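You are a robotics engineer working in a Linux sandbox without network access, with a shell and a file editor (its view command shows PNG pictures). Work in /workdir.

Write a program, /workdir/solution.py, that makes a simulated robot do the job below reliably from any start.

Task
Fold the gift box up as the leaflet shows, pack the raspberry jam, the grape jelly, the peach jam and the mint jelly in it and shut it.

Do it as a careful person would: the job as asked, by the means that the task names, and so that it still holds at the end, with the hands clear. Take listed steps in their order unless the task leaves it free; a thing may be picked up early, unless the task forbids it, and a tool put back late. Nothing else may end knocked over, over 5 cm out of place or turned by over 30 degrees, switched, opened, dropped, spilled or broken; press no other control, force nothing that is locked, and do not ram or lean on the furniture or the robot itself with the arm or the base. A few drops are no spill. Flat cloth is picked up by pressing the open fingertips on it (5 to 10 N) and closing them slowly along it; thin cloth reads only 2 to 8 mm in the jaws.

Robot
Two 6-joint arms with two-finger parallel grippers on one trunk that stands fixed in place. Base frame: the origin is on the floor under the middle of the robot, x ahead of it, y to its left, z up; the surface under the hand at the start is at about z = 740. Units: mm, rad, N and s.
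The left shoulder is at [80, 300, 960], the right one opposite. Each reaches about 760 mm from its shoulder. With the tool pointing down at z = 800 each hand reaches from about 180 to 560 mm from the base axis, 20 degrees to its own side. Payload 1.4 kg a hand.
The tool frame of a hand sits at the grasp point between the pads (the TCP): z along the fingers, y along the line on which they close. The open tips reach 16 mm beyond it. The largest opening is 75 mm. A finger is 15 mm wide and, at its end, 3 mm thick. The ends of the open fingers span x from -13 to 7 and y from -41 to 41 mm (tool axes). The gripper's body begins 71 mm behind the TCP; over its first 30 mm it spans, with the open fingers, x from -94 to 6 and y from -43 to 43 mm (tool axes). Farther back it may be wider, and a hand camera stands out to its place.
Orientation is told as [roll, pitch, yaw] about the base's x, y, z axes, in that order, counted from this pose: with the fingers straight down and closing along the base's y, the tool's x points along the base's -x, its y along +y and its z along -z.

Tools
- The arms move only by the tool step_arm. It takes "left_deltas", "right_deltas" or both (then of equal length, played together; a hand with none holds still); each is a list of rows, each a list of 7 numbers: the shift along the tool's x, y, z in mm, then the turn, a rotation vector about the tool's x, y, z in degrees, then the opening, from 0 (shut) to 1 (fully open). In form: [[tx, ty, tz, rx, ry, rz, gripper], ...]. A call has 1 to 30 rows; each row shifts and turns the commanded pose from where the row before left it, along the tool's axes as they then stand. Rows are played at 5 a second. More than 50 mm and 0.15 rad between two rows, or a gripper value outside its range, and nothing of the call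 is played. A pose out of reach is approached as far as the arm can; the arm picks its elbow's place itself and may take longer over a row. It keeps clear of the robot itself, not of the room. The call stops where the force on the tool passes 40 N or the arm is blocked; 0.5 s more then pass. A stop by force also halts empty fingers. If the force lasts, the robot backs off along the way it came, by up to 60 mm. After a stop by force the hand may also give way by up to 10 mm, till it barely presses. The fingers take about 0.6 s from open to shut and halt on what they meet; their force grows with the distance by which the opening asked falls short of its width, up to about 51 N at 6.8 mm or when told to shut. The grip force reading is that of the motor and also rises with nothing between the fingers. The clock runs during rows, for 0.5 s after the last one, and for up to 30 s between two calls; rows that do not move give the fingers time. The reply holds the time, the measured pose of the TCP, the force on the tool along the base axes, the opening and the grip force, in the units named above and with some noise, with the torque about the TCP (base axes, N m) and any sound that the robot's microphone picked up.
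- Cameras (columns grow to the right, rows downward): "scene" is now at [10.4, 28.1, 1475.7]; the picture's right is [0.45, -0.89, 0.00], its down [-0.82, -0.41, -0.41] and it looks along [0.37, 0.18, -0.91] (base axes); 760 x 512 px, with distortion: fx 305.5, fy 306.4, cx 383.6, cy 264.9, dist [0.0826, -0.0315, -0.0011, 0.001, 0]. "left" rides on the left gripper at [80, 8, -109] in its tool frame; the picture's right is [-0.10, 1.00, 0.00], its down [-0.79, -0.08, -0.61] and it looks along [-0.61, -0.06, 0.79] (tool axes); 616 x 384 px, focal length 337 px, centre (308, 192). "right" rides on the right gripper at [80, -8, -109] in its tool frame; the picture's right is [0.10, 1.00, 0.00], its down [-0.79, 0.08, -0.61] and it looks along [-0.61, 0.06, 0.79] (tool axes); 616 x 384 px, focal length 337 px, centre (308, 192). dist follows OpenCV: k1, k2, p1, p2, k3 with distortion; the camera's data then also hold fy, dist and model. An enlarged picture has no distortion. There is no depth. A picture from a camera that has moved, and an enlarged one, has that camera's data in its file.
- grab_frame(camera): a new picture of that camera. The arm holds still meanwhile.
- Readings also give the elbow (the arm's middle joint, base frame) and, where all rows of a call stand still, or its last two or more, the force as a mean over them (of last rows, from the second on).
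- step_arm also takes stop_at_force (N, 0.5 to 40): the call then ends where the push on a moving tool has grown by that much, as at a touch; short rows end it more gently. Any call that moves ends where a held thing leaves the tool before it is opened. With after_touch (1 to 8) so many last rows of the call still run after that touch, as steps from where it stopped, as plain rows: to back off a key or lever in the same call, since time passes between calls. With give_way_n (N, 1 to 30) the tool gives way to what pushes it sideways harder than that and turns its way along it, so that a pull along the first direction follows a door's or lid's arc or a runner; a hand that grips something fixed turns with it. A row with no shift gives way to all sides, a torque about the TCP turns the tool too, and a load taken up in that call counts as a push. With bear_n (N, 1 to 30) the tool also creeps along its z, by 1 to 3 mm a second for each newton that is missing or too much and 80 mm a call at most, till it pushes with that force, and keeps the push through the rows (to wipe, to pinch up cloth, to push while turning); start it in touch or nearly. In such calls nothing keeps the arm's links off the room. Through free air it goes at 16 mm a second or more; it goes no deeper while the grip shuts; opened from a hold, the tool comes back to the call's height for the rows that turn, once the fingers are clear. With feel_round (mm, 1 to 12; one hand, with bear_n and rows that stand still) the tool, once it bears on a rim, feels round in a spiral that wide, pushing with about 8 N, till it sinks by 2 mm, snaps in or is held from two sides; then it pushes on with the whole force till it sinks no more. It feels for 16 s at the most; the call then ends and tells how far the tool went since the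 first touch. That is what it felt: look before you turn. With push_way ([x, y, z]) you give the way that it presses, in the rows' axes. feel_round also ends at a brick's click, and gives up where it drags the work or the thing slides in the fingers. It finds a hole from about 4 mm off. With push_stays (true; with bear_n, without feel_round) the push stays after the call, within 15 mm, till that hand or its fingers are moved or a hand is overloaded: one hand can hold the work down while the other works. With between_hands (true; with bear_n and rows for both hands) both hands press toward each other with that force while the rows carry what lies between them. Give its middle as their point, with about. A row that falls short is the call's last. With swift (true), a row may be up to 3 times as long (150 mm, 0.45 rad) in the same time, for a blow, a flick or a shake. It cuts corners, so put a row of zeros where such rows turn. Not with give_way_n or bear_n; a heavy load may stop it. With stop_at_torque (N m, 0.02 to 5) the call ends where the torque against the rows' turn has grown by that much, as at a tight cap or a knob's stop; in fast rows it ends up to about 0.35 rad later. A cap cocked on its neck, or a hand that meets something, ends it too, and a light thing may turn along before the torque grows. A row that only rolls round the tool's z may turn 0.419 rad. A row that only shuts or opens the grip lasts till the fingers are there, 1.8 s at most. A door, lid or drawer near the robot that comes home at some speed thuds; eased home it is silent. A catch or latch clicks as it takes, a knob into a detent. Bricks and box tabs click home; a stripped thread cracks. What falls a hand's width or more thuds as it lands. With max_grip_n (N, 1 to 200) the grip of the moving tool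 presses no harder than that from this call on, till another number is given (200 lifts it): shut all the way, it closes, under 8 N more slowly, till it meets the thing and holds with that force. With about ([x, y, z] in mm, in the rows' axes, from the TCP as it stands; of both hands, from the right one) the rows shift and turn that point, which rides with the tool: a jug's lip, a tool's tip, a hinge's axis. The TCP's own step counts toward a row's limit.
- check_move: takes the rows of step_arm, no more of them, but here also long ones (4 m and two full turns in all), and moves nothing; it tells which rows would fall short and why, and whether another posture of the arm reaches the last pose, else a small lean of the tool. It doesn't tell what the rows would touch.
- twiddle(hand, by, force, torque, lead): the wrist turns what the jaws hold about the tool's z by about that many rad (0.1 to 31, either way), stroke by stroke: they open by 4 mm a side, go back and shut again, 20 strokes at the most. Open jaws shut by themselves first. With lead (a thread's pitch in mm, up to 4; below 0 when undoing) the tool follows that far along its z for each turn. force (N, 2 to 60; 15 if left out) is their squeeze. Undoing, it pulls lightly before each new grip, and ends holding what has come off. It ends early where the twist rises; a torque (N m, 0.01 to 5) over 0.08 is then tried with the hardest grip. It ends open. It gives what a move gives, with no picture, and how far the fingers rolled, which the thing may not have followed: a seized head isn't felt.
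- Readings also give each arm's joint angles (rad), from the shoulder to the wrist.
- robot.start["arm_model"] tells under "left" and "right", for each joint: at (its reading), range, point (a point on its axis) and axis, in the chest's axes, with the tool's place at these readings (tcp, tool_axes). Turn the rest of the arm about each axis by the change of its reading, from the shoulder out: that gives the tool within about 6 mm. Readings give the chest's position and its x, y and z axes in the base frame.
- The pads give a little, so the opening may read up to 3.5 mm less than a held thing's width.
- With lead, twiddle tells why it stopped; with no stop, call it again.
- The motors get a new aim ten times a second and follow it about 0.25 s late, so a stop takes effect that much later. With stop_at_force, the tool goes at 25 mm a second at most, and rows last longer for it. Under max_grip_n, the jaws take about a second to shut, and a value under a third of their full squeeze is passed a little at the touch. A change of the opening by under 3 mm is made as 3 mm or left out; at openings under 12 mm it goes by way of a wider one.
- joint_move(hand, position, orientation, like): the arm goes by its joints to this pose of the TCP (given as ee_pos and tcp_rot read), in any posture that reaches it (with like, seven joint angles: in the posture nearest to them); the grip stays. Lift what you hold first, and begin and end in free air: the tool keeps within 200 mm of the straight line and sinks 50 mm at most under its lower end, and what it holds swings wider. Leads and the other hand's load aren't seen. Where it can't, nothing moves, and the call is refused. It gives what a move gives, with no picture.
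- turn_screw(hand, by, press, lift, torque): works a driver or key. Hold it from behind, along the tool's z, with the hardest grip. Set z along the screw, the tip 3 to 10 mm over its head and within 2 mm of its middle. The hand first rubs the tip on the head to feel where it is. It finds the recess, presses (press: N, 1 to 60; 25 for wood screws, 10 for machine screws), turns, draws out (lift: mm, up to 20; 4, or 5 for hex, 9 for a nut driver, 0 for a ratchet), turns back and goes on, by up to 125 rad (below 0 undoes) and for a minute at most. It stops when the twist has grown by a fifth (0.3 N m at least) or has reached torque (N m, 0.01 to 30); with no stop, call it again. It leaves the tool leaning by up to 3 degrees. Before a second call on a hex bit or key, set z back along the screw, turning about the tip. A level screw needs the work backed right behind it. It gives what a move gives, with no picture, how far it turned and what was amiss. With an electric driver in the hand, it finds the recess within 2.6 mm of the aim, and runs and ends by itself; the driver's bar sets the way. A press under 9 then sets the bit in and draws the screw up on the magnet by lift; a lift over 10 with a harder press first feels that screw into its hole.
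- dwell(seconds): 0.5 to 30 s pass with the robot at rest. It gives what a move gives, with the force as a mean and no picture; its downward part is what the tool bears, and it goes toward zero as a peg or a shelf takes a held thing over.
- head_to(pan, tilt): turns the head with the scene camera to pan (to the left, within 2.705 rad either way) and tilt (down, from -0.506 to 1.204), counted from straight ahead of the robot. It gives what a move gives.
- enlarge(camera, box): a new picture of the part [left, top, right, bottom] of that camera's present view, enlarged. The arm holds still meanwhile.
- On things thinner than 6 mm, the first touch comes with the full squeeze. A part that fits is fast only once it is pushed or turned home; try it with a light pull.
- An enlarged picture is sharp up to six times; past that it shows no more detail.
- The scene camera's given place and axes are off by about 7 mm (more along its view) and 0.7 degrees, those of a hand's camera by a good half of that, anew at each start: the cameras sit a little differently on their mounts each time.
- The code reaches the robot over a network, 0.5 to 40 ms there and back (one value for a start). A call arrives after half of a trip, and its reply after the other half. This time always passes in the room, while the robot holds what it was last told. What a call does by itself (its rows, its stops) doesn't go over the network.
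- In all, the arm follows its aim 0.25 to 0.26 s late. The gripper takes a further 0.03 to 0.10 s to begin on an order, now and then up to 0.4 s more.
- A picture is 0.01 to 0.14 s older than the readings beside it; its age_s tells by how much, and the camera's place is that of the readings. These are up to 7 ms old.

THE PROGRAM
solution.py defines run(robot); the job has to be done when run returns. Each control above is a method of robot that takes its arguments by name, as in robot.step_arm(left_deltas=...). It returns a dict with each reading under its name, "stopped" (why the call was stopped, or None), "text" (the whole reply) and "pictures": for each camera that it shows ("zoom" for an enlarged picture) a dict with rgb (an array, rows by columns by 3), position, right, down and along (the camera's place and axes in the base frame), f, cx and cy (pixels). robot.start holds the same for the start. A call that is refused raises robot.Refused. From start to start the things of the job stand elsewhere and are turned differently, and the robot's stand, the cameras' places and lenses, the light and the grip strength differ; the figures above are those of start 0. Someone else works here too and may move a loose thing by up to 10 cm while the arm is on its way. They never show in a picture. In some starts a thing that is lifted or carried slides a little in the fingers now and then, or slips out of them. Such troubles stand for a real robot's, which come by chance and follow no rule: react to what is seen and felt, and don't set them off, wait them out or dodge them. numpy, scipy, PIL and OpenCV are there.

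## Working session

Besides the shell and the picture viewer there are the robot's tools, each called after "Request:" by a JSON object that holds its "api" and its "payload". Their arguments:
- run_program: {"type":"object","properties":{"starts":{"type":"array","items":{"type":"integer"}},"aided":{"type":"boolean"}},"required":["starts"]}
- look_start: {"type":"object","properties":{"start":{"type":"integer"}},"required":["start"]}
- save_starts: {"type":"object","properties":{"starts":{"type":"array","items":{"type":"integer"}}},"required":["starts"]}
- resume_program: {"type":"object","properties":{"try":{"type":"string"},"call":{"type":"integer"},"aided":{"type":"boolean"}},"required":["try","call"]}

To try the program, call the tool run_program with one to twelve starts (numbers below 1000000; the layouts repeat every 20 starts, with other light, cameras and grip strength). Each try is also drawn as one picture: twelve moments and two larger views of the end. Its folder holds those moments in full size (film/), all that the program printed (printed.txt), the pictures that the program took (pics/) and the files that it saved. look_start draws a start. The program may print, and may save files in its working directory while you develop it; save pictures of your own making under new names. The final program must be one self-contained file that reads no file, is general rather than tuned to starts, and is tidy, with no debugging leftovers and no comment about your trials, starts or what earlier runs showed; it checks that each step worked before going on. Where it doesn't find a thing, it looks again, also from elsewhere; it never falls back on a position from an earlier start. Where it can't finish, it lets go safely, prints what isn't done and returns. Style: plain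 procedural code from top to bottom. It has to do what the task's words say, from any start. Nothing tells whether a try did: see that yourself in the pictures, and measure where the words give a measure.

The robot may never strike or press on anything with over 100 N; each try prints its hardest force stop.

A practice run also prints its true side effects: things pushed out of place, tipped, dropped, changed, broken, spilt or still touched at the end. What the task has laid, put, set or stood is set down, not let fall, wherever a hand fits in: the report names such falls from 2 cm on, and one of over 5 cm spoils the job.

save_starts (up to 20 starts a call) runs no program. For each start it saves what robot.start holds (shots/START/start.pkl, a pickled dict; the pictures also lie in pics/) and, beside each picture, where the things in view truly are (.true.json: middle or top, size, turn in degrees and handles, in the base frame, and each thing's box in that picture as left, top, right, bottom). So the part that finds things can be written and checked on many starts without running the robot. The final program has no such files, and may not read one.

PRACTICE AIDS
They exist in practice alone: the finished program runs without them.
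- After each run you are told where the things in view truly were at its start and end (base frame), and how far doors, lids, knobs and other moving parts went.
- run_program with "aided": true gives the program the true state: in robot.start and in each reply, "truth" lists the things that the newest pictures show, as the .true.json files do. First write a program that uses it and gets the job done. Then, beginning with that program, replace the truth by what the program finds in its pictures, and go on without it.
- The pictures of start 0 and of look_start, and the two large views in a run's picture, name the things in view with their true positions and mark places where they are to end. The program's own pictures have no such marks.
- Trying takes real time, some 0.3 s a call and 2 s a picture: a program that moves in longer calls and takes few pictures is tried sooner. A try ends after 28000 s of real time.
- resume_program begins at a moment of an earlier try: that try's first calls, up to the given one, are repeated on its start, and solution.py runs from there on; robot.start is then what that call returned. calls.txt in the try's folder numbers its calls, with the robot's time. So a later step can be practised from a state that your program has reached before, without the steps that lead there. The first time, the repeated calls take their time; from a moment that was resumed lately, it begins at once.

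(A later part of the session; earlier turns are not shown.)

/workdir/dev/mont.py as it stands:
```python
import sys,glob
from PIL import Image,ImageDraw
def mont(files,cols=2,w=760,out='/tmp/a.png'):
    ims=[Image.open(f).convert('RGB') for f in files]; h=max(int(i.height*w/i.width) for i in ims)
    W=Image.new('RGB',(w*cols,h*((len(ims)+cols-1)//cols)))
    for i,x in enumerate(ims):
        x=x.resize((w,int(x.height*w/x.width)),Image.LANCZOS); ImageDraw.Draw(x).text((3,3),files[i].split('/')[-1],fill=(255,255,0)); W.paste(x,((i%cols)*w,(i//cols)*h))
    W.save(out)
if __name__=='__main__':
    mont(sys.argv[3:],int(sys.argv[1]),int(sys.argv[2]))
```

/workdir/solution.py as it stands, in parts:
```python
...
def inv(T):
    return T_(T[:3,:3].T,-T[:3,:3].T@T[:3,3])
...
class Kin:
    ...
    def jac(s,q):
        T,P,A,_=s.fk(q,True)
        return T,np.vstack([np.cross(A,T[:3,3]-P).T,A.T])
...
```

```bash
cd /workdir; cat > dev/a_core.py <<'EOF'
"""Fold a roll-end gift box, pack four jars in it and shut it.

Frames: "room" is the base frame as the cameras see it; "box" has its origin on the table under the
middle of the box's floor, x toward the lid, y to the left and z up. Lengths are mm, angles degrees
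unless they are joint angles or rotation vectors.
"""
from types import SimpleNamespace

import cv2
import numpy as np
from scipy.ndimage import map_coordinates
from scipy.optimize import least_squares
from scipy.spatial import cKDTree
from scipy.spatial.transform import Rotation

HANDS = ("left", "right")
SIDE = {"left": 1, "right": -1}
JOINTS = [0, 1, 3, 4, 5, 6]
TABLE = 740.0
DOWN = np.diag([-1.0, 1.0, -1.0])
FULL_GAP = 75.0
TIP_Z = 16.0

S = SimpleNamespace()


class Trouble(Exception):
    """A step could not be done."""


# ---------------------------------------------------------------- geometry

def turn(vector):
    vector = np.asarray(vector, float)
    angle = np.linalg.norm(vector)
    if angle < 1e-12:
        return np.eye(3)
    x, y, z = vector / angle
    cross = np.array([[0, -z, y], [z, 0, -x], [-y, x, 0]])
    return np.eye(3) + np.sin(angle) * cross + (1 - np.cos(angle)) * (cross @ cross)


def rotvec(matrix):
    return Rotation.from_matrix(matrix).as_rotvec()


def rot_x(degrees):
    return turn([np.radians(degrees), 0, 0])


def rot_y(degrees):
    return turn([0, np.radians(degrees), 0])


def rot_z(degrees):
    return turn([0, 0, np.radians(degrees)])


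def pose(axes=np.eye(3), place=(0, 0, 0)):
    matrix = np.eye(4)
    matrix[:3, :3] = axes
    matrix[:3, 3] = place
    return matrix


def inverse(frame):
    return pose(frame[:3, :3].T, -frame[:3, :3].T @ frame[:3, 3])


def carry(frame, points):
    return np.asarray(points, float) @ frame[:3, :3].T + frame[:3, 3]


def unit(vector):
    vector = np.asarray(vector, float)
    return vector / np.linalg.norm(vector, axis=-1, keepdims=True)


def nearest_rotation(matrix):
    u, _, v = np.linalg.svd(matrix)
    return u @ v


def flat_pose(x, y, yaw):
    return pose(rot_z(yaw), [x, y, TABLE])


def yaw_of(frame):
    return np.degrees(np.arctan2(frame[1, 0], frame[0, 0]))


def between(first, second, share):
    axes = first[:3, :3] @ turn(share * rotvec(first[:3, :3].T @ second[:3, :3]))
    return pose(axes, first[:3, 3] + share * (second[:3, 3] - first[:3, 3]))


def apart(first, second):
    """Distance (mm) and turn (degrees) between two poses."""
    return (np.linalg.norm(second[:3, 3] - first[:3, 3]),
            np.degrees(np.linalg.norm(rotvec(first[:3, :3].T @ second[:3, :3]))))


# ---------------------------------------------------------------- arm model

# What an arm's calibration holds: joint offsets, sag per N m, shift and lean of its foot, and the
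# turn and shift of its camera on the mount. First the usual value, then the usual spread.
OFFSET, SAG, FOOT, LEAN, EYE_TURN, EYE_SHIFT = (slice(0, 6), slice(6, 12), slice(12, 15), slice(15, 18),
                                                slice(18, 21), slice(21, 24))
USUAL = np.r_[np.zeros(6), 0, 0.04, 0.12, 0.45, 0.45, 0.3, np.zeros(12)]
SPREAD = np.r_[[3.0] * 6, 0.01, 0.05, 0.1, 0.15, 0.15, 0.15, [12.0] * 3, 0.4, 0.6, 0.4, [0.4] * 3, [4.0] * 3]


def load_arm(start, hand):
    model = start["arm_model"][hand]
    chest = np.round(start["chest position"])
    return SimpleNamespace(
        zero=np.array(model["at"])[JOINTS], limits=np.array(model["range"])[JOINTS],
        points=np.array(model["point"])[JOINTS] + chest, axes=unit(np.array(model["axis"])[JOINTS]),
        tool=pose(nearest_rotation(np.array(model["tool_axes"]).T), np.array(model["tcp"]) + chest),
        fit=USUAL.copy(), eye=None, views=[], tips=None, aim=None, sent=None, joints=None, grip=1.0)


def chain(arm, joints):
    """The tool's pose and each joint's point and axis by the maker's model."""
    axes, place, points, directions = np.eye(3), np.zeros(3), [], []
    for point, axis, angle in zip(arm.points, arm.axes, joints - arm.zero):
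        points.append(axes @ point + place)
        directions.append(axes @ axis)
        step = turn(axis * angle)
        place = place + axes @ (point - step @ point)
        axes = axes @ step
    return pose(axes, place) @ arm.tool, np.array(points), np.array(directions)


def weight_torques(arm, joints):
    tool, points, axes = chain(arm, joints)
    middles = np.array([points[0], (points[1] + points[2]) / 2, (points[2] + points[3]) / 2, points[4], points[5],
                        carry(tool, [-35, 0, -90])])
    weights = np.array([0, 1.3, 1.0, 0.45, 0.4, 0.7]) * 9.81e-3
    arms = (weights[None, :, None] * (middles[None] - points[:, None]) * np.triu(np.ones((6, 6)))[..., None]).sum(1)
    return axes[:, 1] * arms[:, 0] - axes[:, 0] * arms[:, 1]


def foot_pose(arm, fit):
    return pose(turn(np.radians(fit[LEAN])), arm.points[0] + fit[FOOT]) @ pose(place=-arm.points[0])


def joint_error(fit, torques):
    return np.radians(fit[OFFSET] + fit[SAG] * torques)


def true_pose(arm, joints, fit=None, torques=None):
    """Where the tool really is at these joint readings."""
    fit = arm.fit if fit is None else fit
    torques = weight_torques(arm, joints) if torques is None else torques
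    return foot_pose(arm, fit) @ chain(arm, joints + joint_error(fit, torques))[0]


def solve(arm, target, joints, limits):
    """Joint angles that put the maker's model at the target, and what is left of the way there."""
    scale = np.array([1, 1, 1, 150, 150, 150.0])
    joints = joints.copy()
    for _ in range(40):
        tool, points, axes = chain(arm, joints)
        miss = np.r_[target[:3, 3] - tool[:3, 3], rotvec(target[:3, :3] @ tool[:3, :3].T)] * scale
        if np.linalg.norm(miss) < 0.03:
            break
        jacobian = np.vstack([np.cross(axes, tool[:3, 3] - points).T, axes.T]) * scale[:, None]
        step = np.linalg.solve(jacobian.T @ jacobian + 4 * np.eye(6), jacobian.T @ miss)
        joints = np.clip(joints + step * min(1, 0.4 / np.abs(step).max()), limits[:, 0], limits[:, 1])
    return joints, np.linalg.norm(miss)


def joints_for(arm, target, near=None):
    """Joint readings at which the tool really is at the target, and by how much it misses."""
    near = arm.joints if near is None else near
    error = joint_error(arm.fit, weight_torques(arm, near))
    limits = arm.limits + error[:, None] + [0.02, -0.02]
    joints, miss = solve(arm, inverse(foot_pose(arm, arm.fit)) @ target, near + error, limits)
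    return joints - joint_error(arm.fit, weight_torques(arm, joints - error)), miss


def read_pose(hand):
    axes = Rotation.from_euler("xyz", S.reply[hand + "_tcp_rot"]).as_matrix() @ DOWN
    return pose(axes, S.reply[hand + "_ee_pos"])


def read_joints(hand):
    arm = S.arms[hand]
    return solve(arm, read_pose(hand), np.array(S.reply[hand + "_joint angles"])[JOINTS], arm.limits + [-1, 1])[0]


def tool_now(hand):
    return true_pose(S.arms[hand], read_joints(hand))


def gap_now(hand):
    return S.reply[hand + "_finger_gap"]


def take_stock(hand):
    """Start the commands afresh from where the hand stands."""
    arm = S.arms[hand]
    arm.joints, arm.sent, arm.aim = read_joints(hand), read_pose(hand), tool_now(hand)


# ---------------------------------------------------------------- motion

def play(paths, **options):
    """Play paths {hand: [(pose, opening), ...]}, one entry a row. Returns why it stopped, or None."""
    length = max(len(path) for path in paths.values())
    for first in range(0, length, 30):
        rows = {}
        for hand, path in paths.items():
            arm = S.arms[hand]
            rows[hand + "_deltas"] = []
            for index in range(first, min(first + 30, length)):
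                arm.aim, arm.grip = path[min(index, len(path) - 1)]
                arm.joints, _ = joints_for(arm, arm.aim)
                step = inverse(arm.sent) @ chain(arm, arm.joints)[0]
                shift, spin = step[:3, 3], rotvec(step[:3, :3])
                share = min(1, 49.5 / (np.linalg.norm(shift) + 1e-9), 0.149 / (np.linalg.norm(spin) + 1e-9))
                arm.sent = arm.sent @ pose(turn(share * spin), share * shift)
                row = [*(share * shift), *np.degrees(share * spin), arm.grip]
                rows[hand + "_deltas"].append([round(float(value), 4) for value in row])
        S.reply = S.robot.step_arm(**rows, **options)
        S.heard += S.reply["text"]
        if S.reply["stopped"]:
            for hand in paths:
                take_stock(hand)
            return S.reply["stopped"]
    return None


def line(hand, stations, pace=25.0, spin=7.0):
    """Rows along straight lines through stations: poses, or (pose, opening), or (pose, opening, pace)."""
    arm = S.arms[hand]
    here, grip, rows = arm.aim, arm.grip, []
    for station in stations:
        station = station if isinstance(station, tuple) else (station,)
        target, opening, speed = station + (None, grip, pace)[len(station):]
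        distance, angle = apart(here, target)
        count = int(np.ceil(max(distance / speed, angle / spin, abs(opening - grip) * 3, 1)))
        rows += [(between(here, target, (k + 1) / count), opening) for k in range(count)]
        here, grip = target, opening
    return rows


def swing(hand, target, opening=None):
    """Rows that take the hand through free air, turning as its joints allow and never sinking on the way."""
    arm = S.arms[hand]
    opening = arm.grip if opening is None else opening
    end, _ = joints_for(arm, target, arm.zero * [0, 1, 1, 1, 1, 0])
    fine = []
    for share in np.linspace(0, 1, 13):
        frame = true_pose(arm, arm.joints + share * (end - arm.joints))
        fine.append((pose(frame[:3, :3], arm.aim[:3, 3] + share * (target[:3, 3] - arm.aim[:3, 3]))))
    lengths = np.r_[0, np.cumsum([max(np.divide(apart(a, b), (42, 7.5))) for a, b in zip(fine, fine[1:])])]
    marks = np.interp(np.linspace(0, lengths[-1], int(lengths[-1]) + 2)[1:], lengths + np.arange(13) * 1e-9, np.arange(13))
    rows = [(between(fine[min(int(m), 11)], fine[min(int(m), 11) + 1], m - min(int(m), 11)), opening) for m in marks]
    return rows[:-1] + [(target, opening)]


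def go(hand, *stations, pace=25.0, **options):
    return play({hand: line(hand, stations, pace)}, **options)


def fly(hand, target, opening=None):
    return play({hand: swing(hand, target, opening)})


def begin(robot):
    S.robot, S.reply, S.heard = robot, robot.start, ""
    S.arms = {hand: load_arm(robot.start, hand) for hand in HANDS}
    for hand in HANDS:
        take_stock(hand)

EOF
cat > dev/b_vision.py <<'EOF'

# ---------------------------------------------------------------- cameras

# The left half of the flat blank's outline, from the thumb notch round to the tuck flap.
HALF_OUTLINE = [
    (-95.8, 0), (-96.6, 4), (-98.8, 7.4), (-102.2, 9.7), (-106.2, 10.5), (-106.2, 121.3), (-104.5, 121.3),
    (-104, 132.5), (-88.8, 157.5), (-48.8, 157.5), (-45, 154), (-43.3, 154), (-43.3, 189.5), (-39.5, 189.5),
    (-36.3, 258.3), (-9, 258.3), (-8, 261.3), (8, 261.3), (9, 258.3), (36.3, 258.3), (39.5, 189.5), (43.3, 189.5),
    (43.3, 154), (45, 154), (48.8, 157.5), (88.8, 157.5), (104, 132.5), (104.5, 121.3), (109, 121.3), (112.5, 131),
    (120, 143.5), (131, 156), (142.5, 168.5), (160.5, 168.5), (180, 113.3), (186.5, 113.3), (186.5, 108), (224, 108),
    (234, 105.5), (241, 99), (244.5, 90), (245, 84)]
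OUTLINE = np.array(HALF_OUTLINE + [(x, -y) for x, y in HALF_OUTLINE[:0:-1]], float)
CARD = 3.0
TIP_CORNERS = np.array([[6.2, 39.0, TIP_Z], [6.2, -39.0, TIP_Z]])


def along_outline(corners, step):
    """Points spread along a clockwise outline, and the outward direction at each."""
    points, normals = [], []
    for a, b in zip(corners, np.roll(corners, -1, 0)):
        count = max(1, int(np.linalg.norm(b - a) / step))
        direction = unit(b - a)
        points += [a + (k + 0.5) / count * (b - a) for k in range(count)]
        normals += [[-direction[1], direction[0]]] * count
    return np.array(points), np.array(normals)


def told_pose(picture):
    return pose(nearest_rotation(np.array([picture["right"], picture["down"], picture["along"]]).T), picture["position"])


def project(picture, camera, points):
    """Pixel coordinates (a pixel's middle is at a half) of points, for a camera at that pose."""
    local = carry(inverse(camera), points)
    depth = np.maximum(local[..., 2], 1.0)
    x, y = local[..., 0] / depth, local[..., 1] / depth
    if picture.get("dist") is not None:
        k1, k2, p1, p2, k3 = picture["dist"]
        r = np.minimum(x * x + y * y, 2.6)
        gain = 1 + r * (k1 + r * (k2 + r * k3))
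        x, y = x * gain + 2 * p1 * x * y + p2 * (r + 2 * x * x), y * gain + p1 * (r + 2 * y * y) + 2 * p2 * x * y
    return np.stack([picture["cx"] + picture["f"] * x, picture["cy"] + picture.get("fy", picture["f"]) * y], -1)


def on_level(picture, camera, pixels, height):
    """Where the rays through pixels of an undistorted picture meet a level plane."""
    pixels = np.asarray(pixels, float)
    rays = np.concatenate([(pixels - [picture["cx"], picture["cy"]]) / picture["f"], np.ones_like(pixels[..., :1])], -1)
    rays = rays @ camera[:3, :3].T
    return camera[:3, 3] + rays * (height - camera[2, 3]) / np.minimum(rays[..., 2:], -1e-3)


def sample(image, pixels, outside=0.0):
    return map_coordinates(image, [pixels[..., 1] - 0.5, pixels[..., 0] - 0.5], order=1, cval=outside)


def redness(picture):
    """Positive on card, negative on the green table, near zero on the robot and the walls."""
    rgb = picture["rgb"].astype(np.float32)
    return cv2.GaussianBlur((rgb[..., 0] - rgb[..., 1]) / (rgb.mean(2) + 10), (0, 0), 0.8)


def hand_eye(arm, fit=None):
    fit = arm.fit if fit is None else fit
    return arm.eye @ pose(turn(np.radians(fit[EYE_TURN])), fit[EYE_SHIFT])


def hand_picture(hand):
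    """A new picture of a hand's camera, with the camera's true pose under "at"."""
    S.reply = {**S.reply, **S.robot.grab_frame(camera=hand)}
    picture, arm = dict(S.reply["pictures"][hand]), S.arms[hand]
    if arm.eye is None:
        arm.eye = inverse(read_pose(hand)) @ told_pose(picture)
    picture["at"] = tool_now(hand) @ hand_eye(arm)
    return picture


def scene_picture(points=None):
    """A new picture of the head's camera, enlarged round the points if there are any."""
    if points is None:
        reply = S.robot.grab_frame(camera="scene")
        S.wide = picture = dict(reply["pictures"]["scene"])
    else:
        pixels = project(S.wide, S.wide["at"], points)
        size = np.array(S.wide["rgb"].shape[1::-1], float)
        half = min(max(np.ptp(pixels, axis=0) / size), 1) * size / 2
        middle = np.clip((pixels.min(0) + pixels.max(0)) / 2, half, size - half)
        reply = S.robot.enlarge(camera="scene", box=[int(v) for v in np.r_[middle - half, middle + half]])
        picture = dict(reply["pictures"]["zoom"])
    S.reply = {**S.reply, **reply}
    picture["at"] = told_pose(picture) @ S.scene_error
    return picture


def from_above(picture, image, xs, ys, height):
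    """The image redrawn on a level grid: rows along xs, columns along ys."""
    grid = np.stack(np.meshgrid(xs, ys, [height], indexing="ij"), -1)[:, :, 0]
    pixels = (project(picture, picture["at"], grid) - 0.5).astype(np.float32)
    return cv2.remap(image, pixels[..., 0], pixels[..., 1], cv2.INTER_LINEAR)


def spot_blank(picture):
    """Rough pose of the flat blank anywhere on the table, and how well it matches (0 to 1)."""
    cell = 4.0
    xs, ys = np.arange(-150, 950, cell), np.arange(-750, 750, cell)
    view = np.clip(from_above(picture, redness(picture), xs, ys, TABLE + CARD) / 0.15, -1, 1)
    best = (-1, None)
    for yaw in np.arange(-46, 47, 2.0):
        corners = OUTLINE @ rot_z(yaw)[:2, :2].T / cell + 75
        inside = cv2.fillPoly(np.zeros((151, 151), np.uint8), [np.int32(corners[:, ::-1] * 16)], 1, shift=4)
        kernel = np.ones((9, 9), np.uint8)
        model = 2.0 * inside - cv2.dilate(inside, kernel) - 0.8 * cv2.erode(inside, kernel)
        score = cv2.matchTemplate(view, model.astype(np.float32), cv2.TM_CCORR) / np.abs(model).sum()
        row, column = np.unravel_index(score.argmax(), score.shape)
        if score.max() > best[0]:
            best = (score.max(), flat_pose(xs[row + 75], ys[column + 75], yaw))
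    return best[1], best[0]


def nudged(camera, change):
    """The camera turned about itself (300 units a radian) and shifted."""
    return pose(turn(change[:3] / 300) @ camera[:3, :3], camera[:3, 3] + change[3:])


def fit_camera(picture, camera):
    """Pose of the camera in the flat blank's frame, from a guess. Also how sure it is, and the edge points seen."""
    points, normals = along_outline(OUTLINE, 2.0)
    red = redness(picture)
    rgb = picture["rgb"].astype(np.float32)
    near = np.ones((7, 7), np.uint8)
    border = (cv2.dilate(np.uint8((red > 0.08) & (rgb[..., 1] > 1.1 * rgb[..., 2])), near)
              & cv2.dilate(np.uint8(red < -0.08), near)
              & (np.uint8(red > 0) - cv2.erode(np.uint8(red > 0), np.ones((3, 3), np.uint8))))
    pixels = np.argwhere(border)[::4, ::-1] + 0.5
    if len(pixels) < 30:
        return camera, np.zeros((6, 6)), 0
    tree, change = cKDTree(points), np.zeros(6)

    def on_blank(change):
        return on_level(picture, nudged(camera, change), pixels, 2.0)[:, :2]

    for reach in (20, 20, 14, 10, 10, 7, 5, 4, 3, 2, 2, 1, 1):
        distance, index = tree.query(on_blank(change))
        close = distance < 3 * reach + 2
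        change = least_squares(
            lambda c: np.r_[((on_blank(c) - points[index]) * normals[index]).sum(1)[close], 0.05 * c],
            change, loss="cauchy", f_scale=reach / 1.5, max_nfev=6).x
    for reach in (6, 5):
        camera = nudged(camera, change)
        facing = ((camera[:2, 3] - points) * normals).sum(1) > 0
        edge = np.c_[points, np.where(facing, 0, CARD)]
        spots = project(picture, camera, edge)
        run = project(picture, camera, edge + np.c_[normals[:, 1], -normals[:, 0], np.zeros(len(edge))]) - spots
        across = unit(np.c_[run[:, 1], -run[:, 0]] + 1e-9)
        steps = np.arange(-reach, reach + 0.01, 0.25)
        probes = spots[:, None] + steps[:, None] * across[:, None]
        colour, profile = sample(red, probes), sample(rgb[..., 1] - rgb[..., 0], probes)
        seen = (colour[:, :4].mean(1) > 0.08) & (colour[:, -4:].mean(1) < -0.08)
        low, high = profile[:, :4].mean(1, keepdims=True), profile[:, -4:].mean(1, keepdims=True)
        found = spots + across * (reach + 0.125 - 0.25 * np.clip((profile - low) / (high - low + 1e-6), 0, 1).sum(1))[:, None]
        result = least_squares(
            lambda c: np.r_[((project(picture, nudged(camera, c), edge) - found) * across).sum(1)[seen], 0.02 * c],
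            np.zeros(6), loss="cauchy", f_scale=0.5)
        change = result.x
    return nudged(camera, change), result.jac.T @ result.jac / 4, int((np.abs(result.fun[:-6]) < 1).sum())


def find_fingertips(picture, eye):
    """Pixels of the open fingers' outer corners, or None where they don't stand out."""
    found = []
    for u, v in project(picture, eye, TIP_CORNERS):
        left, top = int(u - 35), int(v - 35)
        patch = picture["rgb"][top:top + 80, left:left + 70, 1].astype(np.float32)
        patch = cv2.GaussianBlur(cv2.resize(patch, None, fx=4, fy=4, interpolation=cv2.INTER_CUBIC), (0, 0), 1.5)
        _, labels = cv2.connectedComponents(np.uint8(patch < (np.percentile(patch[-60:], 15) + np.median(patch[:40])) / 2))
        rows, columns = np.nonzero(labels == np.bincount(labels[-1], minlength=2)[1:].argmax() + 1)
        if len(rows) < 1500 or rows.min() < 8:
            return None
        found.append([left + (columns[rows < rows.min() + 8].mean() + 0.5) / 4, top + rows.min() / 4])
    return np.array(found)


# ---------------------------------------------------------------- calibration

def refit_arm(arm):
    """Fit the arm's errors to the views that its camera has had of the blank and of its own fingertips."""
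    def misses(fit):
        parts = [(fit - USUAL) / SPREAD]
        eye = hand_eye(arm, fit)
        for joints, torques, seen, weight in arm.views:
            camera = true_pose(arm, joints, fit, torques) @ eye
            parts.append(weight @ np.r_[300 * rotvec(camera[:3, :3] @ seen[:3, :3].T), camera[:3, 3] - seen[:3, 3]])
        if arm.tips is not None:
            parts.append((project(arm.lens, eye, TIP_CORNERS) - arm.tips).ravel() / 0.5)
        return np.concatenate(parts)

    result = least_squares(misses, arm.fit, x_scale=SPREAD, loss="soft_l1", f_scale=2.0, max_nfev=12)
    arm.fit = result.x
    return np.linalg.norm(result.fun[24:24 + 6 * len(arm.views)].reshape(-1, 6), axis=1)


def view_blank(hand):
    """Add a view of the flat blank to the hand's calibration. Tells whether it was of use."""
    arm = S.arms[hand]
    picture = hand_picture(hand)
    camera, sureness, count = fit_camera(picture, inverse(S.box) @ picture["at"])
    tips = find_fingertips(picture, hand_eye(arm, USUAL))
    if tips is not None:
        arm.tip_views = getattr(arm, "tip_views", []) + [tips]
        arm.lens, arm.tips = picture, np.median(arm.tip_views, axis=0)
    if count < 120:
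        return False
    to_room = np.kron(np.eye(2), S.box[:3, :3])
    doubt = to_room @ np.linalg.inv(sureness) @ to_room.T + np.diag([0.5, 0.5, 0.5, 0.6, 0.6, 0.6]) ** 2
    joints = read_joints(hand)
    arm.views.append((joints, weight_torques(arm, joints), S.box @ camera, np.linalg.cholesky(np.linalg.inv(doubt)).T))
    misses = refit_arm(arm)
    arm.aim = true_pose(arm, arm.joints)
    log(hand, "view", count, "misses", misses, "tips", None if tips is None else tips.ravel())
    return True


def viewing_pose(hand, yaw, lean_x, lean_y, spot, height):
    """A pose at that height from which the hand's camera sees the spot of the box just above its fingertips."""
    side = SIDE[hand]
    axes = rot_x(side * lean_x) @ rot_y(lean_y) @ rot_z(side * yaw) @ DOWN
    ray, eye = axes @ unit([-0.45, 0, 0.89]), axes @ [80, 0, -109]
    target = carry(S.box, [spot[0], side * spot[1], 0])
    return pose(axes, target - ray * (height + eye[2]) / -ray[2] - eye)


VIEWS = [(0, 0, 0, (40, 90), 210), (-60, 0, 0, (40, 90), 160), (-100, -10, 0, (20, 130), 130),
         (-45, 15, -25, (20, 110), 130), (0, -40, 0, (0, 130), 130), (40, 0, 15, (40, 120), 130),
         (0, 0, -10, (60, 140), 110), (-80, -25, 15, (-30, 90), 130), (-20, 0, 0, (-20, -60), 150)]


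def park_pose(hand):
    return pose(rot_z(-20 * SIDE[hand]) @ DOWN, [230, 450 * SIDE[hand], 960])


def park(*hands):
    play({hand: swing(hand, park_pose(hand), 1.0) for hand in hands})


def survey_blank():
    """Find the flat blank with the head's camera and trim that camera's pose by it."""
    S.scene_error = np.eye(4)
    S.robot.head_to(pan=0.0, tilt=1.12)
    S.box, match = spot_blank(scene_picture())
    picture = scene_picture(carry(S.box, [[x, y, 0] for x in (-125, 265) for y in (-280, 280)]))
    camera, _, count = fit_camera(picture, inverse(S.box) @ picture["at"])
    seen = picture["at"] @ inverse(camera)
    S.box = flat_pose(seen[0, 3], seen[1, 3], yaw_of(seen))
    S.scene_error = inverse(picture["at"]) @ S.box @ camera
    S.wide["at"] = S.wide["at"] @ S.scene_error
    log("blank", S.box[:3, 3], yaw_of(S.box), match, count)


def calibrate(hand):
    arm = S.arms[hand]
    for view in VIEWS:
        target = viewing_pose(hand, *view)
        joints, miss = joints_for(arm, target, arm.zero * [0, 1, 1, 1, 1, 0])
        if miss < 1 and target[0, 3] > 190:
            fly(hand, target, 1.0)
            view_blank(hand)
        else:
            log("skip", view, target[:3, 3], miss)
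    park(hand)

EOF
cat > dev/d_dev.py <<'EOF'

import pickle, time, os
np.set_printoptions(precision=1, suppress=True, linewidth=200)
LOG = []
def log(*a):
    s = "%6.1f " % S.reply["t"] + " ".join(("%.2f" % x if isinstance(x, float) else str(x)) for x in a)
    with open("log.txt", "a") as f: f.write(s + "\n")
def save_state(name):
    d = {k: v for k, v in vars(S).items() if k not in ("robot",)}
    pickle.dump(d, open(name + ".pkl", "wb"))
    log("saved", name)
def load_state(robot, path):
    vars(S).update(pickle.load(open(path, "rb"))); S.robot = robot
EOF
cat > dev/x.py <<'EOF'
def run(robot):
    begin(robot)
    park(*HANDS)
    survey_blank()
    for h in HANDS:
        calibrate(h); log(h, S.arms[h].fit)
    save_state("cal")
    log(os.getcwd(), os.listdir('.'), os.path.exists('/workdir/dev'))
EOF
cat > b.sh <<'EOF'
cd /workdir; cat dev/a_core.py dev/b_vision.py $(ls dev/c_*.py 2>/dev/null) dev/d_dev.py dev/${1:-x}.py > solution.py; python3 -c "import ast;ast.parse(open('solution.py').read())"; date
EOF
sh b.sh
```

```text
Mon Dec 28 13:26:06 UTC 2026
```

Request:
{"api": "run_program", "payload": {"starts": [2], "aided": true}}

```text
start 2: the program ran to its end; ended at 55 s after 40 calls; force stops 0; side effects: none; picture: runs/006_start2/film.png
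truly, at the start (base frame, mm): gift box middle [384.0, -2.0, 741.0], turned -88.0 degrees; raspberry jam middle [479.0, 220.0, 761.0], turned -178.0 degrees; gift box inside top [388.0, -2.0, 743.0], turned -88.0 degrees; grape jelly middle [597.0, 288.0, 761.0], turned 22.0 degrees; peach jam middle [460.0, -335.0, 761.0], turned -1.0 degrees; mint jelly middle [593.0, -352.0, 761.0], turned -43.0 degrees; gift box left outer wall middle [379.0, 154.0, 741.0], turned to -0.0 degrees (shut 90.0, open 0.0); gift box left wall top middle [378.0, 190.0, 741.0], turned to -0.0 degrees (shut 90.0, open 0.0); gift box left front ear middle [308.0, 133.0, 741.0], turned to -0.0 degrees (shut 90.0, open 0.0); gift box left inner wall middle [377.0, 224.0, 741.0], turned to -0.0 degrees (shut 90.0, open 0.0); gift box left back ear middle [452.0, 138.0, 741.0], turned to 0.0 degrees (shut 90.0, open 0.0); gift box right front ear middle [316.0, -142.0, 741.0], turned to -0.0 degrees (shut 90.0, open 0.0); gift box left lid wing middle [525.0, 137.0, 741.0], turned to 0.0 degrees (shut 90.0, open 0.0); gift box front wall middle [310.0, -4.0, 741.0], turned to -0.0 degrees (shut 90.0, open 0.0); gift box right outer wall middle [388.0, -158.0, 741.0], turned to -0.0 degrees (shut 90.0, open 0.0); gift box right wall top middle [389.0, -194.0, 741.0], turned to -0.0 degrees (shut 90.0, open 0.0)
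truly, at the end (base frame, mm): gift box middle [384.0, -2.0, 741.0], turned -88.0 degrees; raspberry jam middle [479.0, 220.0, 761.0], turned -178.0 degrees; gift box inside top [388.0, -2.0, 743.0], turned -88.0 degrees; grape jelly middle [597.0, 288.0, 761.0], turned 22.0 degrees; peach jam middle [460.0, -335.0, 761.0], turned -1.0 degrees; mint jelly middle [593.0, -352.0, 761.0], turned -43.0 degrees; gift box left inner wall middle [377.0, 224.0, 741.0], turned to -0.0 degrees (shut 90.0, open 0.0); gift box right inner wall middle [390.0, -229.0, 741.0], turned to -0.0 degrees (shut 90.0, open 0.0); gift box left wall top middle [378.0, 190.0, 741.0], turned to -0.0 degrees (shut 90.0, open 0.0); gift box right wall top middle [389.0, -194.0, 741.0], turned to -0.0 degrees (shut 90.0, open 0.0); gift box left front ear middle [308.0, 133.0, 741.0], turned to -0.0 degrees (shut 90.0, open 0.0); gift box right front ear middle [316.0, -142.0, 741.0], turned to -0.0 degrees (shut 90.0, open 0.0); gift box left outer wall middle [379.0, 154.0, 741.0], turned to -0.0 degrees (shut 90.0, open 0.0); gift box right outer wall middle [388.0, -158.0, 741.0], turned to -0.0 degrees (shut 90.0, open 0.0); gift box left back ear middle [452.0, 138.0, 741.0], turned to 0.0 degrees (shut 90.0, open 0.0); gift box right back ear middle [460.0, -138.0, 741.0], turned to 0.0 degrees (shut 90.0, open 0.0)
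truly, parts that move: gift box left outer wall turns from 90 (shut) to 0 (open) degrees: -0 at the start, -0 to -0 on the way, -0 at the end; gift box left wall top turns from 90 (shut) to 0 (open) degrees: -0 at the start, -0 to -0 on the way, -0 at the end; gift box left front ear turns from 90 (shut) to 0 (open) degrees: -0 at the start, -0 to -0 on the way, -0 at the end; gift box left inner wall turns from 90 (shut) to 0 (open) degrees: -0 at the start, -0 to -0 on the way, -0 at the end; gift box left back ear turns from 90 (shut) to 0 (open) degrees: 0 at the start, 0 to 0 on the way, 0 at the end; gift box right front ear turns from 90 (shut) to 0 (open) degrees: -0 at the start, -0 to -0 on the way, -0 at the end; gift box left lid wing turns from 90 (shut) to 0 (open) degrees: 0 at the start, 0 to 0 on the way, 0 at the end; gift box front wall turns from 90 (shut) to 0 (open) degrees: -0 at the start, -0 to -0 on the way, -0 at the end
```

```bash
cd /workdir; cat $(ls -d runs/* | tail -1)/log.txt; tail -1 $(ls -d runs/* | tail -1)/calls.txt
```

```text
   2.2 blank [384.    1.6 740. ] 1.57 0.89 818
   5.8 left view 492 misses [0.1] tips [425.9 137.  218.6 156. ]
   8.0 left view 468 misses [1.5 1.5] tips [412.7 138.2 218.8 156. ]
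  10.1 left view 586 misses [1.1 0.9 0.6] tips [412.7 138.2 218.7 156. ]
  12.6 left view 423 misses [1.4 1.3 1.1 1.5] tips [412.7 138.2 218.7 156. ]
  15.8 left view 528 misses [1.4 1.2 1.1 1.5 0.5] tips [412.8 138.2 218.7 156. ]
  15.8 skip (40, 0, 15, (40, 120), 130) [424.5  97.5 870. ] 26.53
  17.9 left view 318 misses [1.1 1.3 1.3 1.8 0.8 1.6] tips [428.1 135.2 218.7 156. ]
  21.1 left view 553 misses [1.3 1.1 1.4 1.8 0.9 1.6 2.1] tips [412.7 138.2 218.6 155.8]
  24.3 left view 395 misses [1.6 1.4 1.4 1.6 1.  1.8 2.2 1.8] tips [412.7 138.2 218.7 156. ]
  27.6 left [ 0.2  1.3 -1.  -1.5  1.3  0.1  0.   0.   0.1  0.6  0.5  0.3 -8.2  3.2  1.2  0.1 -1.2 -0.  -0.1 -0.4  0.2 -2.4  0.   9.2]
  30.1 right view 522 misses [0.1] tips [394.9 156.5 221.6 142. ]
  32.6 right view 409 misses [0.7 1.1] tips [395.  156.5 221.6 141.8]
  34.5 right view 537 misses [1.  0.9 0.9] tips [395.1 156.5 221.5 142. ]
  37.2 right view 498 misses [2.  0.9 1.1 1.1] tips [395.  156.5 193.6 125.2]
  40.4 right view 552 misses [2.  1.1 0.9 1.3 0.7] tips [395.  156.5 221.5 142. ]
  43.0 right view 268 misses [1.8 1.1 0.9 1.2 1.4 2.2] tips [395.1 156.5 221.5 142. ]
  45.4 right view 318 misses [1.9 1.3 0.8 1.1 1.3 2.4 1.3] tips [394.9 156.5 221.6 142. ]
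  48.8 right view 604 misses [1.9 1.3 1.1 1.1 1.5 2.3 1.4 1.4] tips [395.1 156.5 221.6 142. ]
  51.6 right view 435 misses [1.7 1.3 1.2 1.3 1.6 2.1 1.6 1.4 1.6] tips [395.  156.5 221.6 142. ]
  55.0 right [-0.1  1.  -0.9  2.3  0.3  0.7 -0.  -0.   0.1  0.6  0.5  0.3  8.4  3.1 -0.8 -0.1 -0.6 -0.  -0.3  0.5  0.2 -2.5  0.8 -6.4]
  55.0 saved cal
  55.0 /workdir/runs/006_start2 ['log.txt', '.link', 'cal.pkl', 'solution.py', 'printed.txt', 'pics'] True
40 55.0 s step_arm
```

```bash
cd /workdir; cat >> dev/d_dev.py <<'EOF'
def reuse(robot, path):
    """take an earlier calibration of the same start"""
    begin(robot); old = pickle.load(open("/workdir/runs/" + path + ".pkl", "rb"))
    for k in ("box", "scene_error", "wide"): setattr(S, k, old[k])
    for h in HANDS:
        for k in ("fit", "eye"): setattr(S.arms[h], k, getattr(old["arms"][h], k))
        take_stock(h)
    S.robot.head_to(pan=0.0, tilt=1.12)
def short(n):
    n = n.replace("gift box ", "")
    return "".join(w[0].upper() for w in n.split()) if n != "lid" else "LID"
def tr(tag=""):
    t = S.reply.get("truth", [])
    b = [x for x in t if x["name"] == "gift box"]
    log(tag, "TRUTH", (b[0]["centre"], b[0]["yaw"], b[0]["tilt"]) if b else "", " ".join("%s=%.0f" % (short(x["name"]), x["now"]) for x in sorted(t, key=lambda x: x["name"]) if "now" in x))
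def st(h, tag="", point=(0, 0, 16)):
    B = inverse(S.box); now = carry(B @ tool_now(h), point); aim = carry(B @ S.arms[h].aim, point)
    log(tag, h, "tip", now, "lag", aim - now, "F", S.box[:3, :3].T @ S.reply[h + "_force"], "gap", gap_now(h), S.reply["stopped"] or "", heard())
def heard():
    s = [l for l in S.heard.split("\n") if not l.startswith(("t:", "left_", "right_", "chest", "head", "left joints", "right joints"))]
    S.heard = ""
    return " | ".join(x[:150] for x in s if x.strip())
def snap(tag="", r=(170, 260), c=(40, 0)):
    scene_picture(carry(S.box, [[c[0] + x, c[1] + y, 30] for x in (-r[0], r[0]) for y in (-r[1], r[1])])); tr(tag)
def ax(yaw=0, lx=0, ly=0):
    """lx>0: tips point to +y ; ly>0: tips point to -x"""
    return rot_x(lx) @ rot_y(ly) @ rot_z(yaw) @ DOWN
def at(axes, where, point=(0, 0, TIP_Z)):
    return S.box @ pose(axes, np.asarray(where, float) - axes @ np.asarray(point, float))
EOF
cat > dev/x.py <<'EOF'
def run(robot):
    reuse(robot, "006_start2/cal")
    R = ax(90); L = ax(-90, 0, -20)
    R = ax(0, 25); 
    play({"right": swing("right", at(R, (10, -60, 40)), 0), "left": swing("left", at(L, (-115, 70, 40)), 0)})
    for z in (8, 5, 3, 1, -1, -3, -6, -10):
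        go("right", at(R, (10, -60, z))); st("right", z)
    for z in (6, 3, 1, -1, -3):
        go("left", at(L, (-115, 70, z))); st("left", z)
    go("left", at(L, (-115, 70, 0)))
    for x in (-110, -108, -106, -104, -101):
        go("left", at(L, (x, 70, 0))); st("left", x)
    snap()
    for a in (3, 6, 10, 15, 20, 30, 45):
        go("left", at(L, (-41.5 - 60 * np.cos(np.radians(a)), 70, 60 * np.sin(np.radians(a)))), pace=3); st("left", a); tr()
    snap(); hand_picture("left"); tr()
    go("left", at(L, (-120, 70, 45))); tr(); snap()
    save_state("s")
EOF
sh b.sh; cat > l.sh <<'EOF'
cd /workdir; d=$(ls -d runs/* | tail -1); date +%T; echo $d; cut -c1-${1:-230} $d/log.txt; tail -n 5 $d/printed.txt; tail -1 $d/calls.txt
EOF
```

```text
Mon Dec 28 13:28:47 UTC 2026
```

Request:
{"api": "run_program", "payload": {"starts": [2], "aided": true}}

```text
start 2: the program ran to its end; ended at 27 s after 33 calls; force stops 0; side effects: gift is still touched; picture: runs/007_start2/film.png
truly, at the start (base frame, mm): gift box middle [384.0, -2.0, 741.0], turned -88.0 degrees; raspberry jam middle [479.0, 220.0, 761.0], turned -178.0 degrees; gift box inside top [388.0, -2.0, 743.0], turned -88.0 degrees; grape jelly middle [597.0, 288.0, 761.0], turned 22.0 degrees; peach jam middle [460.0, -335.0, 761.0], turned -1.0 degrees; mint jelly middle [593.0, -352.0, 761.0], turned -43.0 degrees; gift box left outer wall middle [379.0, 154.0, 741.0], turned to -0.0 degrees (shut 90.0, open 0.0); gift box left wall top middle [378.0, 190.0, 741.0], turned to -0.0 degrees (shut 90.0, open 0.0); gift box left front ear middle [308.0, 133.0, 741.0], turned to -0.0 degrees (shut 90.0, open 0.0); gift box left inner wall middle [377.0, 224.0, 741.0], turned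 to -0.0 degrees (shut 90.0, open 0.0); gift box left back ear middle [452.0, 138.0, 741.0], turned to 0.0 degrees (shut 90.0, open 0.0); gift box right front ear middle [316.0, -142.0, 741.0], turned to -0.0 degrees (shut 90.0, open 0.0); gift box left lid wing middle [525.0, 137.0, 741.0], turned to 0.0 degrees (shut 90.0, open 0.0); gift box front wall middle [310.0, -4.0, 741.0], turned to -0.0 degrees (shut 90.0, open 0.0); gift box right outer wall middle [388.0, -158.0, 741.0], turned to -0.0 degrees (shut 90.0, open 0.0); gift box right wall top middle [389.0, -194.0, 741.0], turned to -0.0 degrees (shut 90.0, open 0.0)
truly, at the end (base frame, mm): gift box middle [384.0, -2.0, 741.0], turned -88.0 degrees; raspberry jam middle [479.0, 220.0, 761.0], turned -178.0 degrees; gift box inside top [388.0, -1.0, 743.0], turned -88.0 degrees; grape jelly middle [597.0, 288.0, 761.0], turned 22.0 degrees; peach jam middle [460.0, -335.0, 761.0], turned -1.0 degrees; mint jelly middle [593.0, -352.0, 761.0], turned -43.0 degrees; gift box right outer wall middle [388.0, -157.0, 742.0], turned to 0.0 degrees (shut 90.0, open 0.0); gift box back wall middle [458.0, 1.0, 741.0], turned to 0.0 degrees (shut 90.0, open 0.0); gift box right back ear middle [460.0, -137.0, 742.0], turned to 0.0 degrees (shut 90.0, open 0.0); gift box left front ear middle [308.0, 134.0, 742.0], turned to 0.0 degrees (shut 90.0, open 0.0); gift box front wall middle [310.0, -4.0, 742.0], turned to 0.0 degrees (shut 90.0, open 0.0); gift box right front ear middle [315.0, -141.0, 742.0], turned to 0.0 degrees (shut 90.0, open 0.0); gift box right wall top middle [389.0, -193.0, 742.0], turned to -0.0 degrees (shut 90.0, open 0.0); gift box lid middle [530.0, 2.0, 742.0], turned to -0.0 degrees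 (shut 90.0, open 0.0); gift box right lid wing middle [532.0, -132.0, 742.0], turned to 0.0 degrees (shut 90.0, open 0.0); gift box left outer wall middle [380.0, 154.0, 742.0], turned to 0.0 degrees (shut 90.0, open 0.0)
truly, parts that move: gift box left outer wall turns from 90 (shut) to 0 (open) degrees: -0 at the start, -0 to -0 on the way, 0 at the end; gift box left wall top turns from 90 (shut) to 0 (open) degrees: -0 at the start, -0 to -0 on the way, -0 at the end; gift box left front ear turns from 90 (shut) to 0 (open) degrees: -0 at the start, -0 to -0 on the way, 0 at the end; gift box left inner wall turns from 90 (shut) to 0 (open) degrees: -0 at the start, -0 to -0 on the way, -0 at the end; gift box left back ear turns from 90 (shut) to 0 (open) degrees: 0 at the start, 0 to 0 on the way, 0 at the end; gift box right front ear turns from 90 (shut) to 0 (open) degrees: -0 at the start, -0 to -0 on the way, 0 at the end; gift box left lid wing turns from 90 (shut) to 0 (open) degrees: 0 at the start, 0 to 0 on the way, 0 at the end; gift box front wall turns from 90 (shut) to 0 (open) degrees: -0 at the start, -0 to -0 on the way, 0 at the end
```

```bash
cd /workdir; sh l.sh; d=$(ls -d runs/* | tail -1); python3 dev/mont.py 2 700 $(ls $d/pics/*.png | tail -n +4)
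```

```text
13:30:42
runs/007_start2
   5.0 8 right tip [ 10.3 -59.1   8.5] lag [-0.3 -0.9 -0.5] F [-2.2 -0.4  0.4] gap 0.00  
   5.7 5 right tip [ 10.  -58.9   5.7] lag [-0.  -1.1 -0.7] F [-0.6 -0.1  0.4] gap 0.00  
   6.4 3 right tip [ 10.3 -58.8   4. ] lag [-0.3 -1.2 -1. ] F [-0.8  0.8  0.6] gap 0.00  
   7.2 1 right tip [ 10.  -58.6   3.5] lag [ 0.  -1.4 -2.5] F [-0.6 -0.7  2.2] gap 0.00  
   7.9 -1 right tip [  9.1 -57.4   2.8] lag [ 0.9 -2.6 -3.8] F [-1.  -1.6  6.6] gap 0.00  
   8.6 -3 right tip [  8.9 -57.4   2.4] lag [ 1.1 -2.6 -5.4] F [ 0.4 -1.6  9. ] gap 0.00  
   9.3 -6 right tip [  8.6 -57.4   1.8] lag [ 1.4 -2.6 -7.8] F [ 0.7 -4.7 13.5] gap 0.00  
  10.1 -10 right tip [  8.3 -57.1   1.2] lag [  1.7  -2.9 -11.2] F [-0.7 -7.9 17.7] gap 0.00  
  11.0 6 left tip [-114.6   69.7    7.4] lag [-0.4  0.3 -1.4] F [-0.4 -0.3  1. ] gap 0.00  
  11.7 3 left tip [-114.2   69.3    4.5] lag [-0.8  0.7 -1.5] F [-0.3 -0.1  0.4] gap 0.00  
  12.4 1 left tip [-114.5   69.6    1.8] lag [-0.5  0.4 -0.8] F [ 0.1 -0.6  0.3] gap 0.00  
  13.1 -1 left tip [-114.1   70.4    1.3] lag [-0.9 -0.4 -2.3] F [-1.2 -1.7  5.6] gap 0.00  
  13.9 -3 left tip [-114.1   70.9    0.4] lag [-0.9 -0.9 -3.4] F [-3.5 -0.4 10.5] gap 0.00  
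  15.3 -110 left tip [-113.6   70.6    0.7] lag [ 3.6 -0.6 -0.7] F [-4.6  0.6  6. ] gap 0.00  
  16.0 -108 left tip [-113.2   71.     0.6] lag [ 5.2 -1.  -0.6] F [-5.8 -0.8  8.1] gap 0.00  
  16.8 -106 left tip [-113.    70.8    0.5] lag [ 7.  -0.8 -0.5] F [-8.5 -0.2 10.8] gap 0.00  
  17.6 -104 left tip [-112.9   70.7    0.8] lag [ 8.9 -0.7 -0.8] F [-6.8 -1.1  9.4] gap 0.00  
  18.3 -101 left tip [-112.7   71.1    0.5] lag [11.7 -1.1 -0.5] F [-9.6 -1.5 15.1] gap 0.00  
  18.3  TRUTH ([384.0, -2.0, 741.0], -88.0, 0) BW=0 FW=0 LFE=-0 LOW=0 LID=-0 RBE=0 RFE=0 RLW=0 ROW=0 RWT=-0
  19.2 3 left tip [-107.6   71.7    1.9] lag [ 6.2 -1.7  1.3] F [-0.7 -0.2  0.8] gap 0.00  
  19.2  TRUTH ([384.0, -2.0, 741.0], -88.0, 0) BW=0 FW=0 LFE=0 LOW=0 LID=-0 RBE=0 RFE=0 RLW=0 ROW=0 RWT=-0
  20.1 6 left tip [-107.    72.5    3.3] lag [ 5.8 -2.5  3. ] F [-2.3 -0.  -0.8] gap 0.00  
  20.1  TRUTH ([384.0, -2.0, 741.0], -88.0, 0) BW=0 FW=0 LFE=0 LOW=0 LID=-0 RBE=0 RFE=0 RLW=0 ROW=0 RWT=-0
  21.1 10 left tip [-102.8   69.4    9.4] lag [2.2 0.6 1. ] F [ 0.7 -0.4 -0.4] gap 0.00  
  21.1  TRUTH ([384.0, -2.0, 741.0], -88.0, 0) BW=0 FW=-0 LFE=0 LOW=0 LID=-0 RBE=0 RFE=0 RLW=0 ROW=0 RWT=-0
  22.0 15 left tip [-101.1   69.5   14.5] lag [1.6 0.5 1. ] F [-0.5 -0.2 -0.4] gap 0.00  
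  22.0  TRUTH ([384.0, -2.0, 741.0], -88.0, 0) BW=0 FW=0 LFE=0 LOW=0 LID=-0 RBE=0 RFE=0 RLW=0 ROW=0 RWT=-0
  22.9 20 left tip [-99.2  69.2  20. ] lag [1.4 0.8 0.6] F [ 0.9  0.3 -0.4] gap 0.00  
  22.9  TRUTH ([384.0, -2.0, 741.0], -88.0, 0) BW=0 FW=0 LFE=0 LOW=0 LID=-0 RBE=0 RFE=0 RLW=0 ROW=0 RWT=-0
  24.2 30 left tip [-94.3  69.9  28.2] lag [0.9 0.1 1.8] F [0.4 0.5 0.3] gap 0.00  
  24.2  TRUTH ([384.0, -2.0, 741.0], -88.0, 0) BW=0 FW=0 LFE=0 LOW=0 LID=-0 RBE=0 RFE=0 RLW=0 ROW=0 RWT=-0
  26.0 45 left tip [-84.   70.3  41.5] lag [ 0.1 -0.3  0.9] F [-0.7  0.8 -0.6] gap 0.00  
  26.0  TRUTH ([384.0, -2.0, 741.0], -88.0, 0) BW=0 FW=0 LFE=0 LOW=0 LID=-0 RBE=0 RFE=0 RLW=0 ROW=0 RWT=-0
  26.0  TRUTH ([384.0, -2.0, 741.0], -88.0, 0) BW=0 FW=0 LFE=0 LOW=0 LID=-0 RBE=0 RFE=0 RLW=0 ROW=0 RWT=-0
  26.0  TRUTH ([384.0, -2.0, 741.0], -88.0, 0) BW=0 FW=0 LFE=0 LOW=0 LID=-0 RBE=0 RFE=0 RLW=0 ROW=0 RWT=-0
  26.9  TRUTH ([384.0, -2.0, 741.0], -88.0, 0) BW=0 FW=0 LFE=0 LOW=0 LID=-0 RBE=0 RFE=0 RLW=0 ROW=0 RWT=-0
  26.9  TRUTH ([384.0, -2.0, 741.0], -88.0, 0) BW=0 FW=0 LFE=0 LOW=0 LID=-0 RBE=0 RFE=0 RLW=0 ROW=0 RWT=-0
  26.9 saved s
33 26.9 s enlarge
```

View /tmp/a.png

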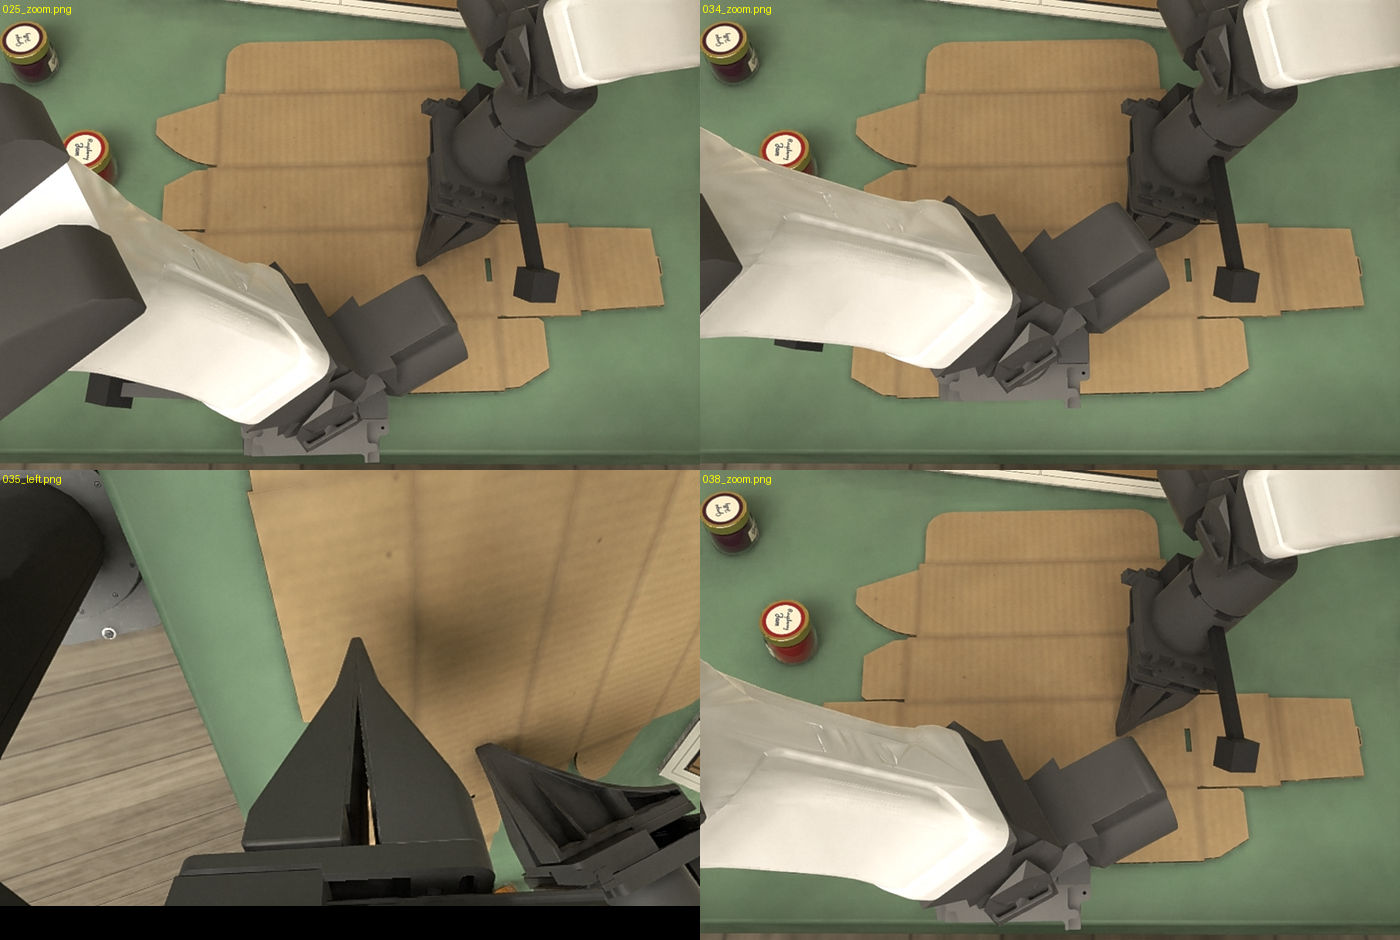

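```bash
cd /workdir; cat >> dev/d_dev.py <<'EOF'
def jl(h):
    arm = S.arms[h]; q = read_joints(h); tool, P, A = chain(arm, q)
    J = np.vstack([np.cross(A, tool[:3, 3] - P).T / 1000, A.T])
    tau = J.T @ np.r_[S.reply[h + "_force"], S.reply[h + "_wrist_torque"]]
    log(h, "dq(mrad)", (arm.joints - q) * 1000, "tau(cNm)", -tau * 100)
    return arm.joints - q, -tau
EOF
cat > dev/x.py <<'EOF'
def run(robot):
    reuse(robot, "006_start2/cal")
    R = ax(0, 0); D = []
    fly("right", at(R, (-30, -290, 40)), 0)
    go("right", at(R, (-30, -290, 5)))
    for p in ((0,0,-10),(0,0,-10),(8,0,-10),(-8,0,-10),(0,8,-10),(0,-8,-10),(0,0,-10),(0,0,-16)):
        go("right", at(R, np.add(p, (-30, -290, 0)))); S.reply = robot.dwell(seconds=0.6); st("right", p); D.append(jl("right"))
    for r in (rot_x(5), rot_x(-5), rot_y(5), rot_y(-5)):
        go("right", at(r @ R, (-30, -290, -12))); S.reply = robot.dwell(seconds=0.6); st("right"); D.append(jl("right"))
    S.reply = robot.dwell(seconds=5); st("right"); jl("right")
    D = np.array(D)
    for j in range(6): log(j, np.polyfit(D[:, 0, j], D[:, 1, j], 1), (D[:, 0, j] @ D[:, 1, j]) / (D[:, 0, j] @ D[:, 0, j]))
    go("right", at(R, (-30, -290, 60)))
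    # the plate in front of the chest
    for x in (260, 230, 200, 170, 140):
        for yaw in (0, 90):
            T = pose(ax(yaw), [x, -60, 760]); arm = S.arms["right"]
            step = inverse(arm.sent) @ T
            log(x, yaw, robot.check_move(right_deltas=[[*map(float, step[:3, 3]), *map(float, np.degrees(rotvec(step[:3, :3]))), 0]])["text"])
EOF
sh b.sh
```

```text
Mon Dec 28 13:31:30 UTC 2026
```

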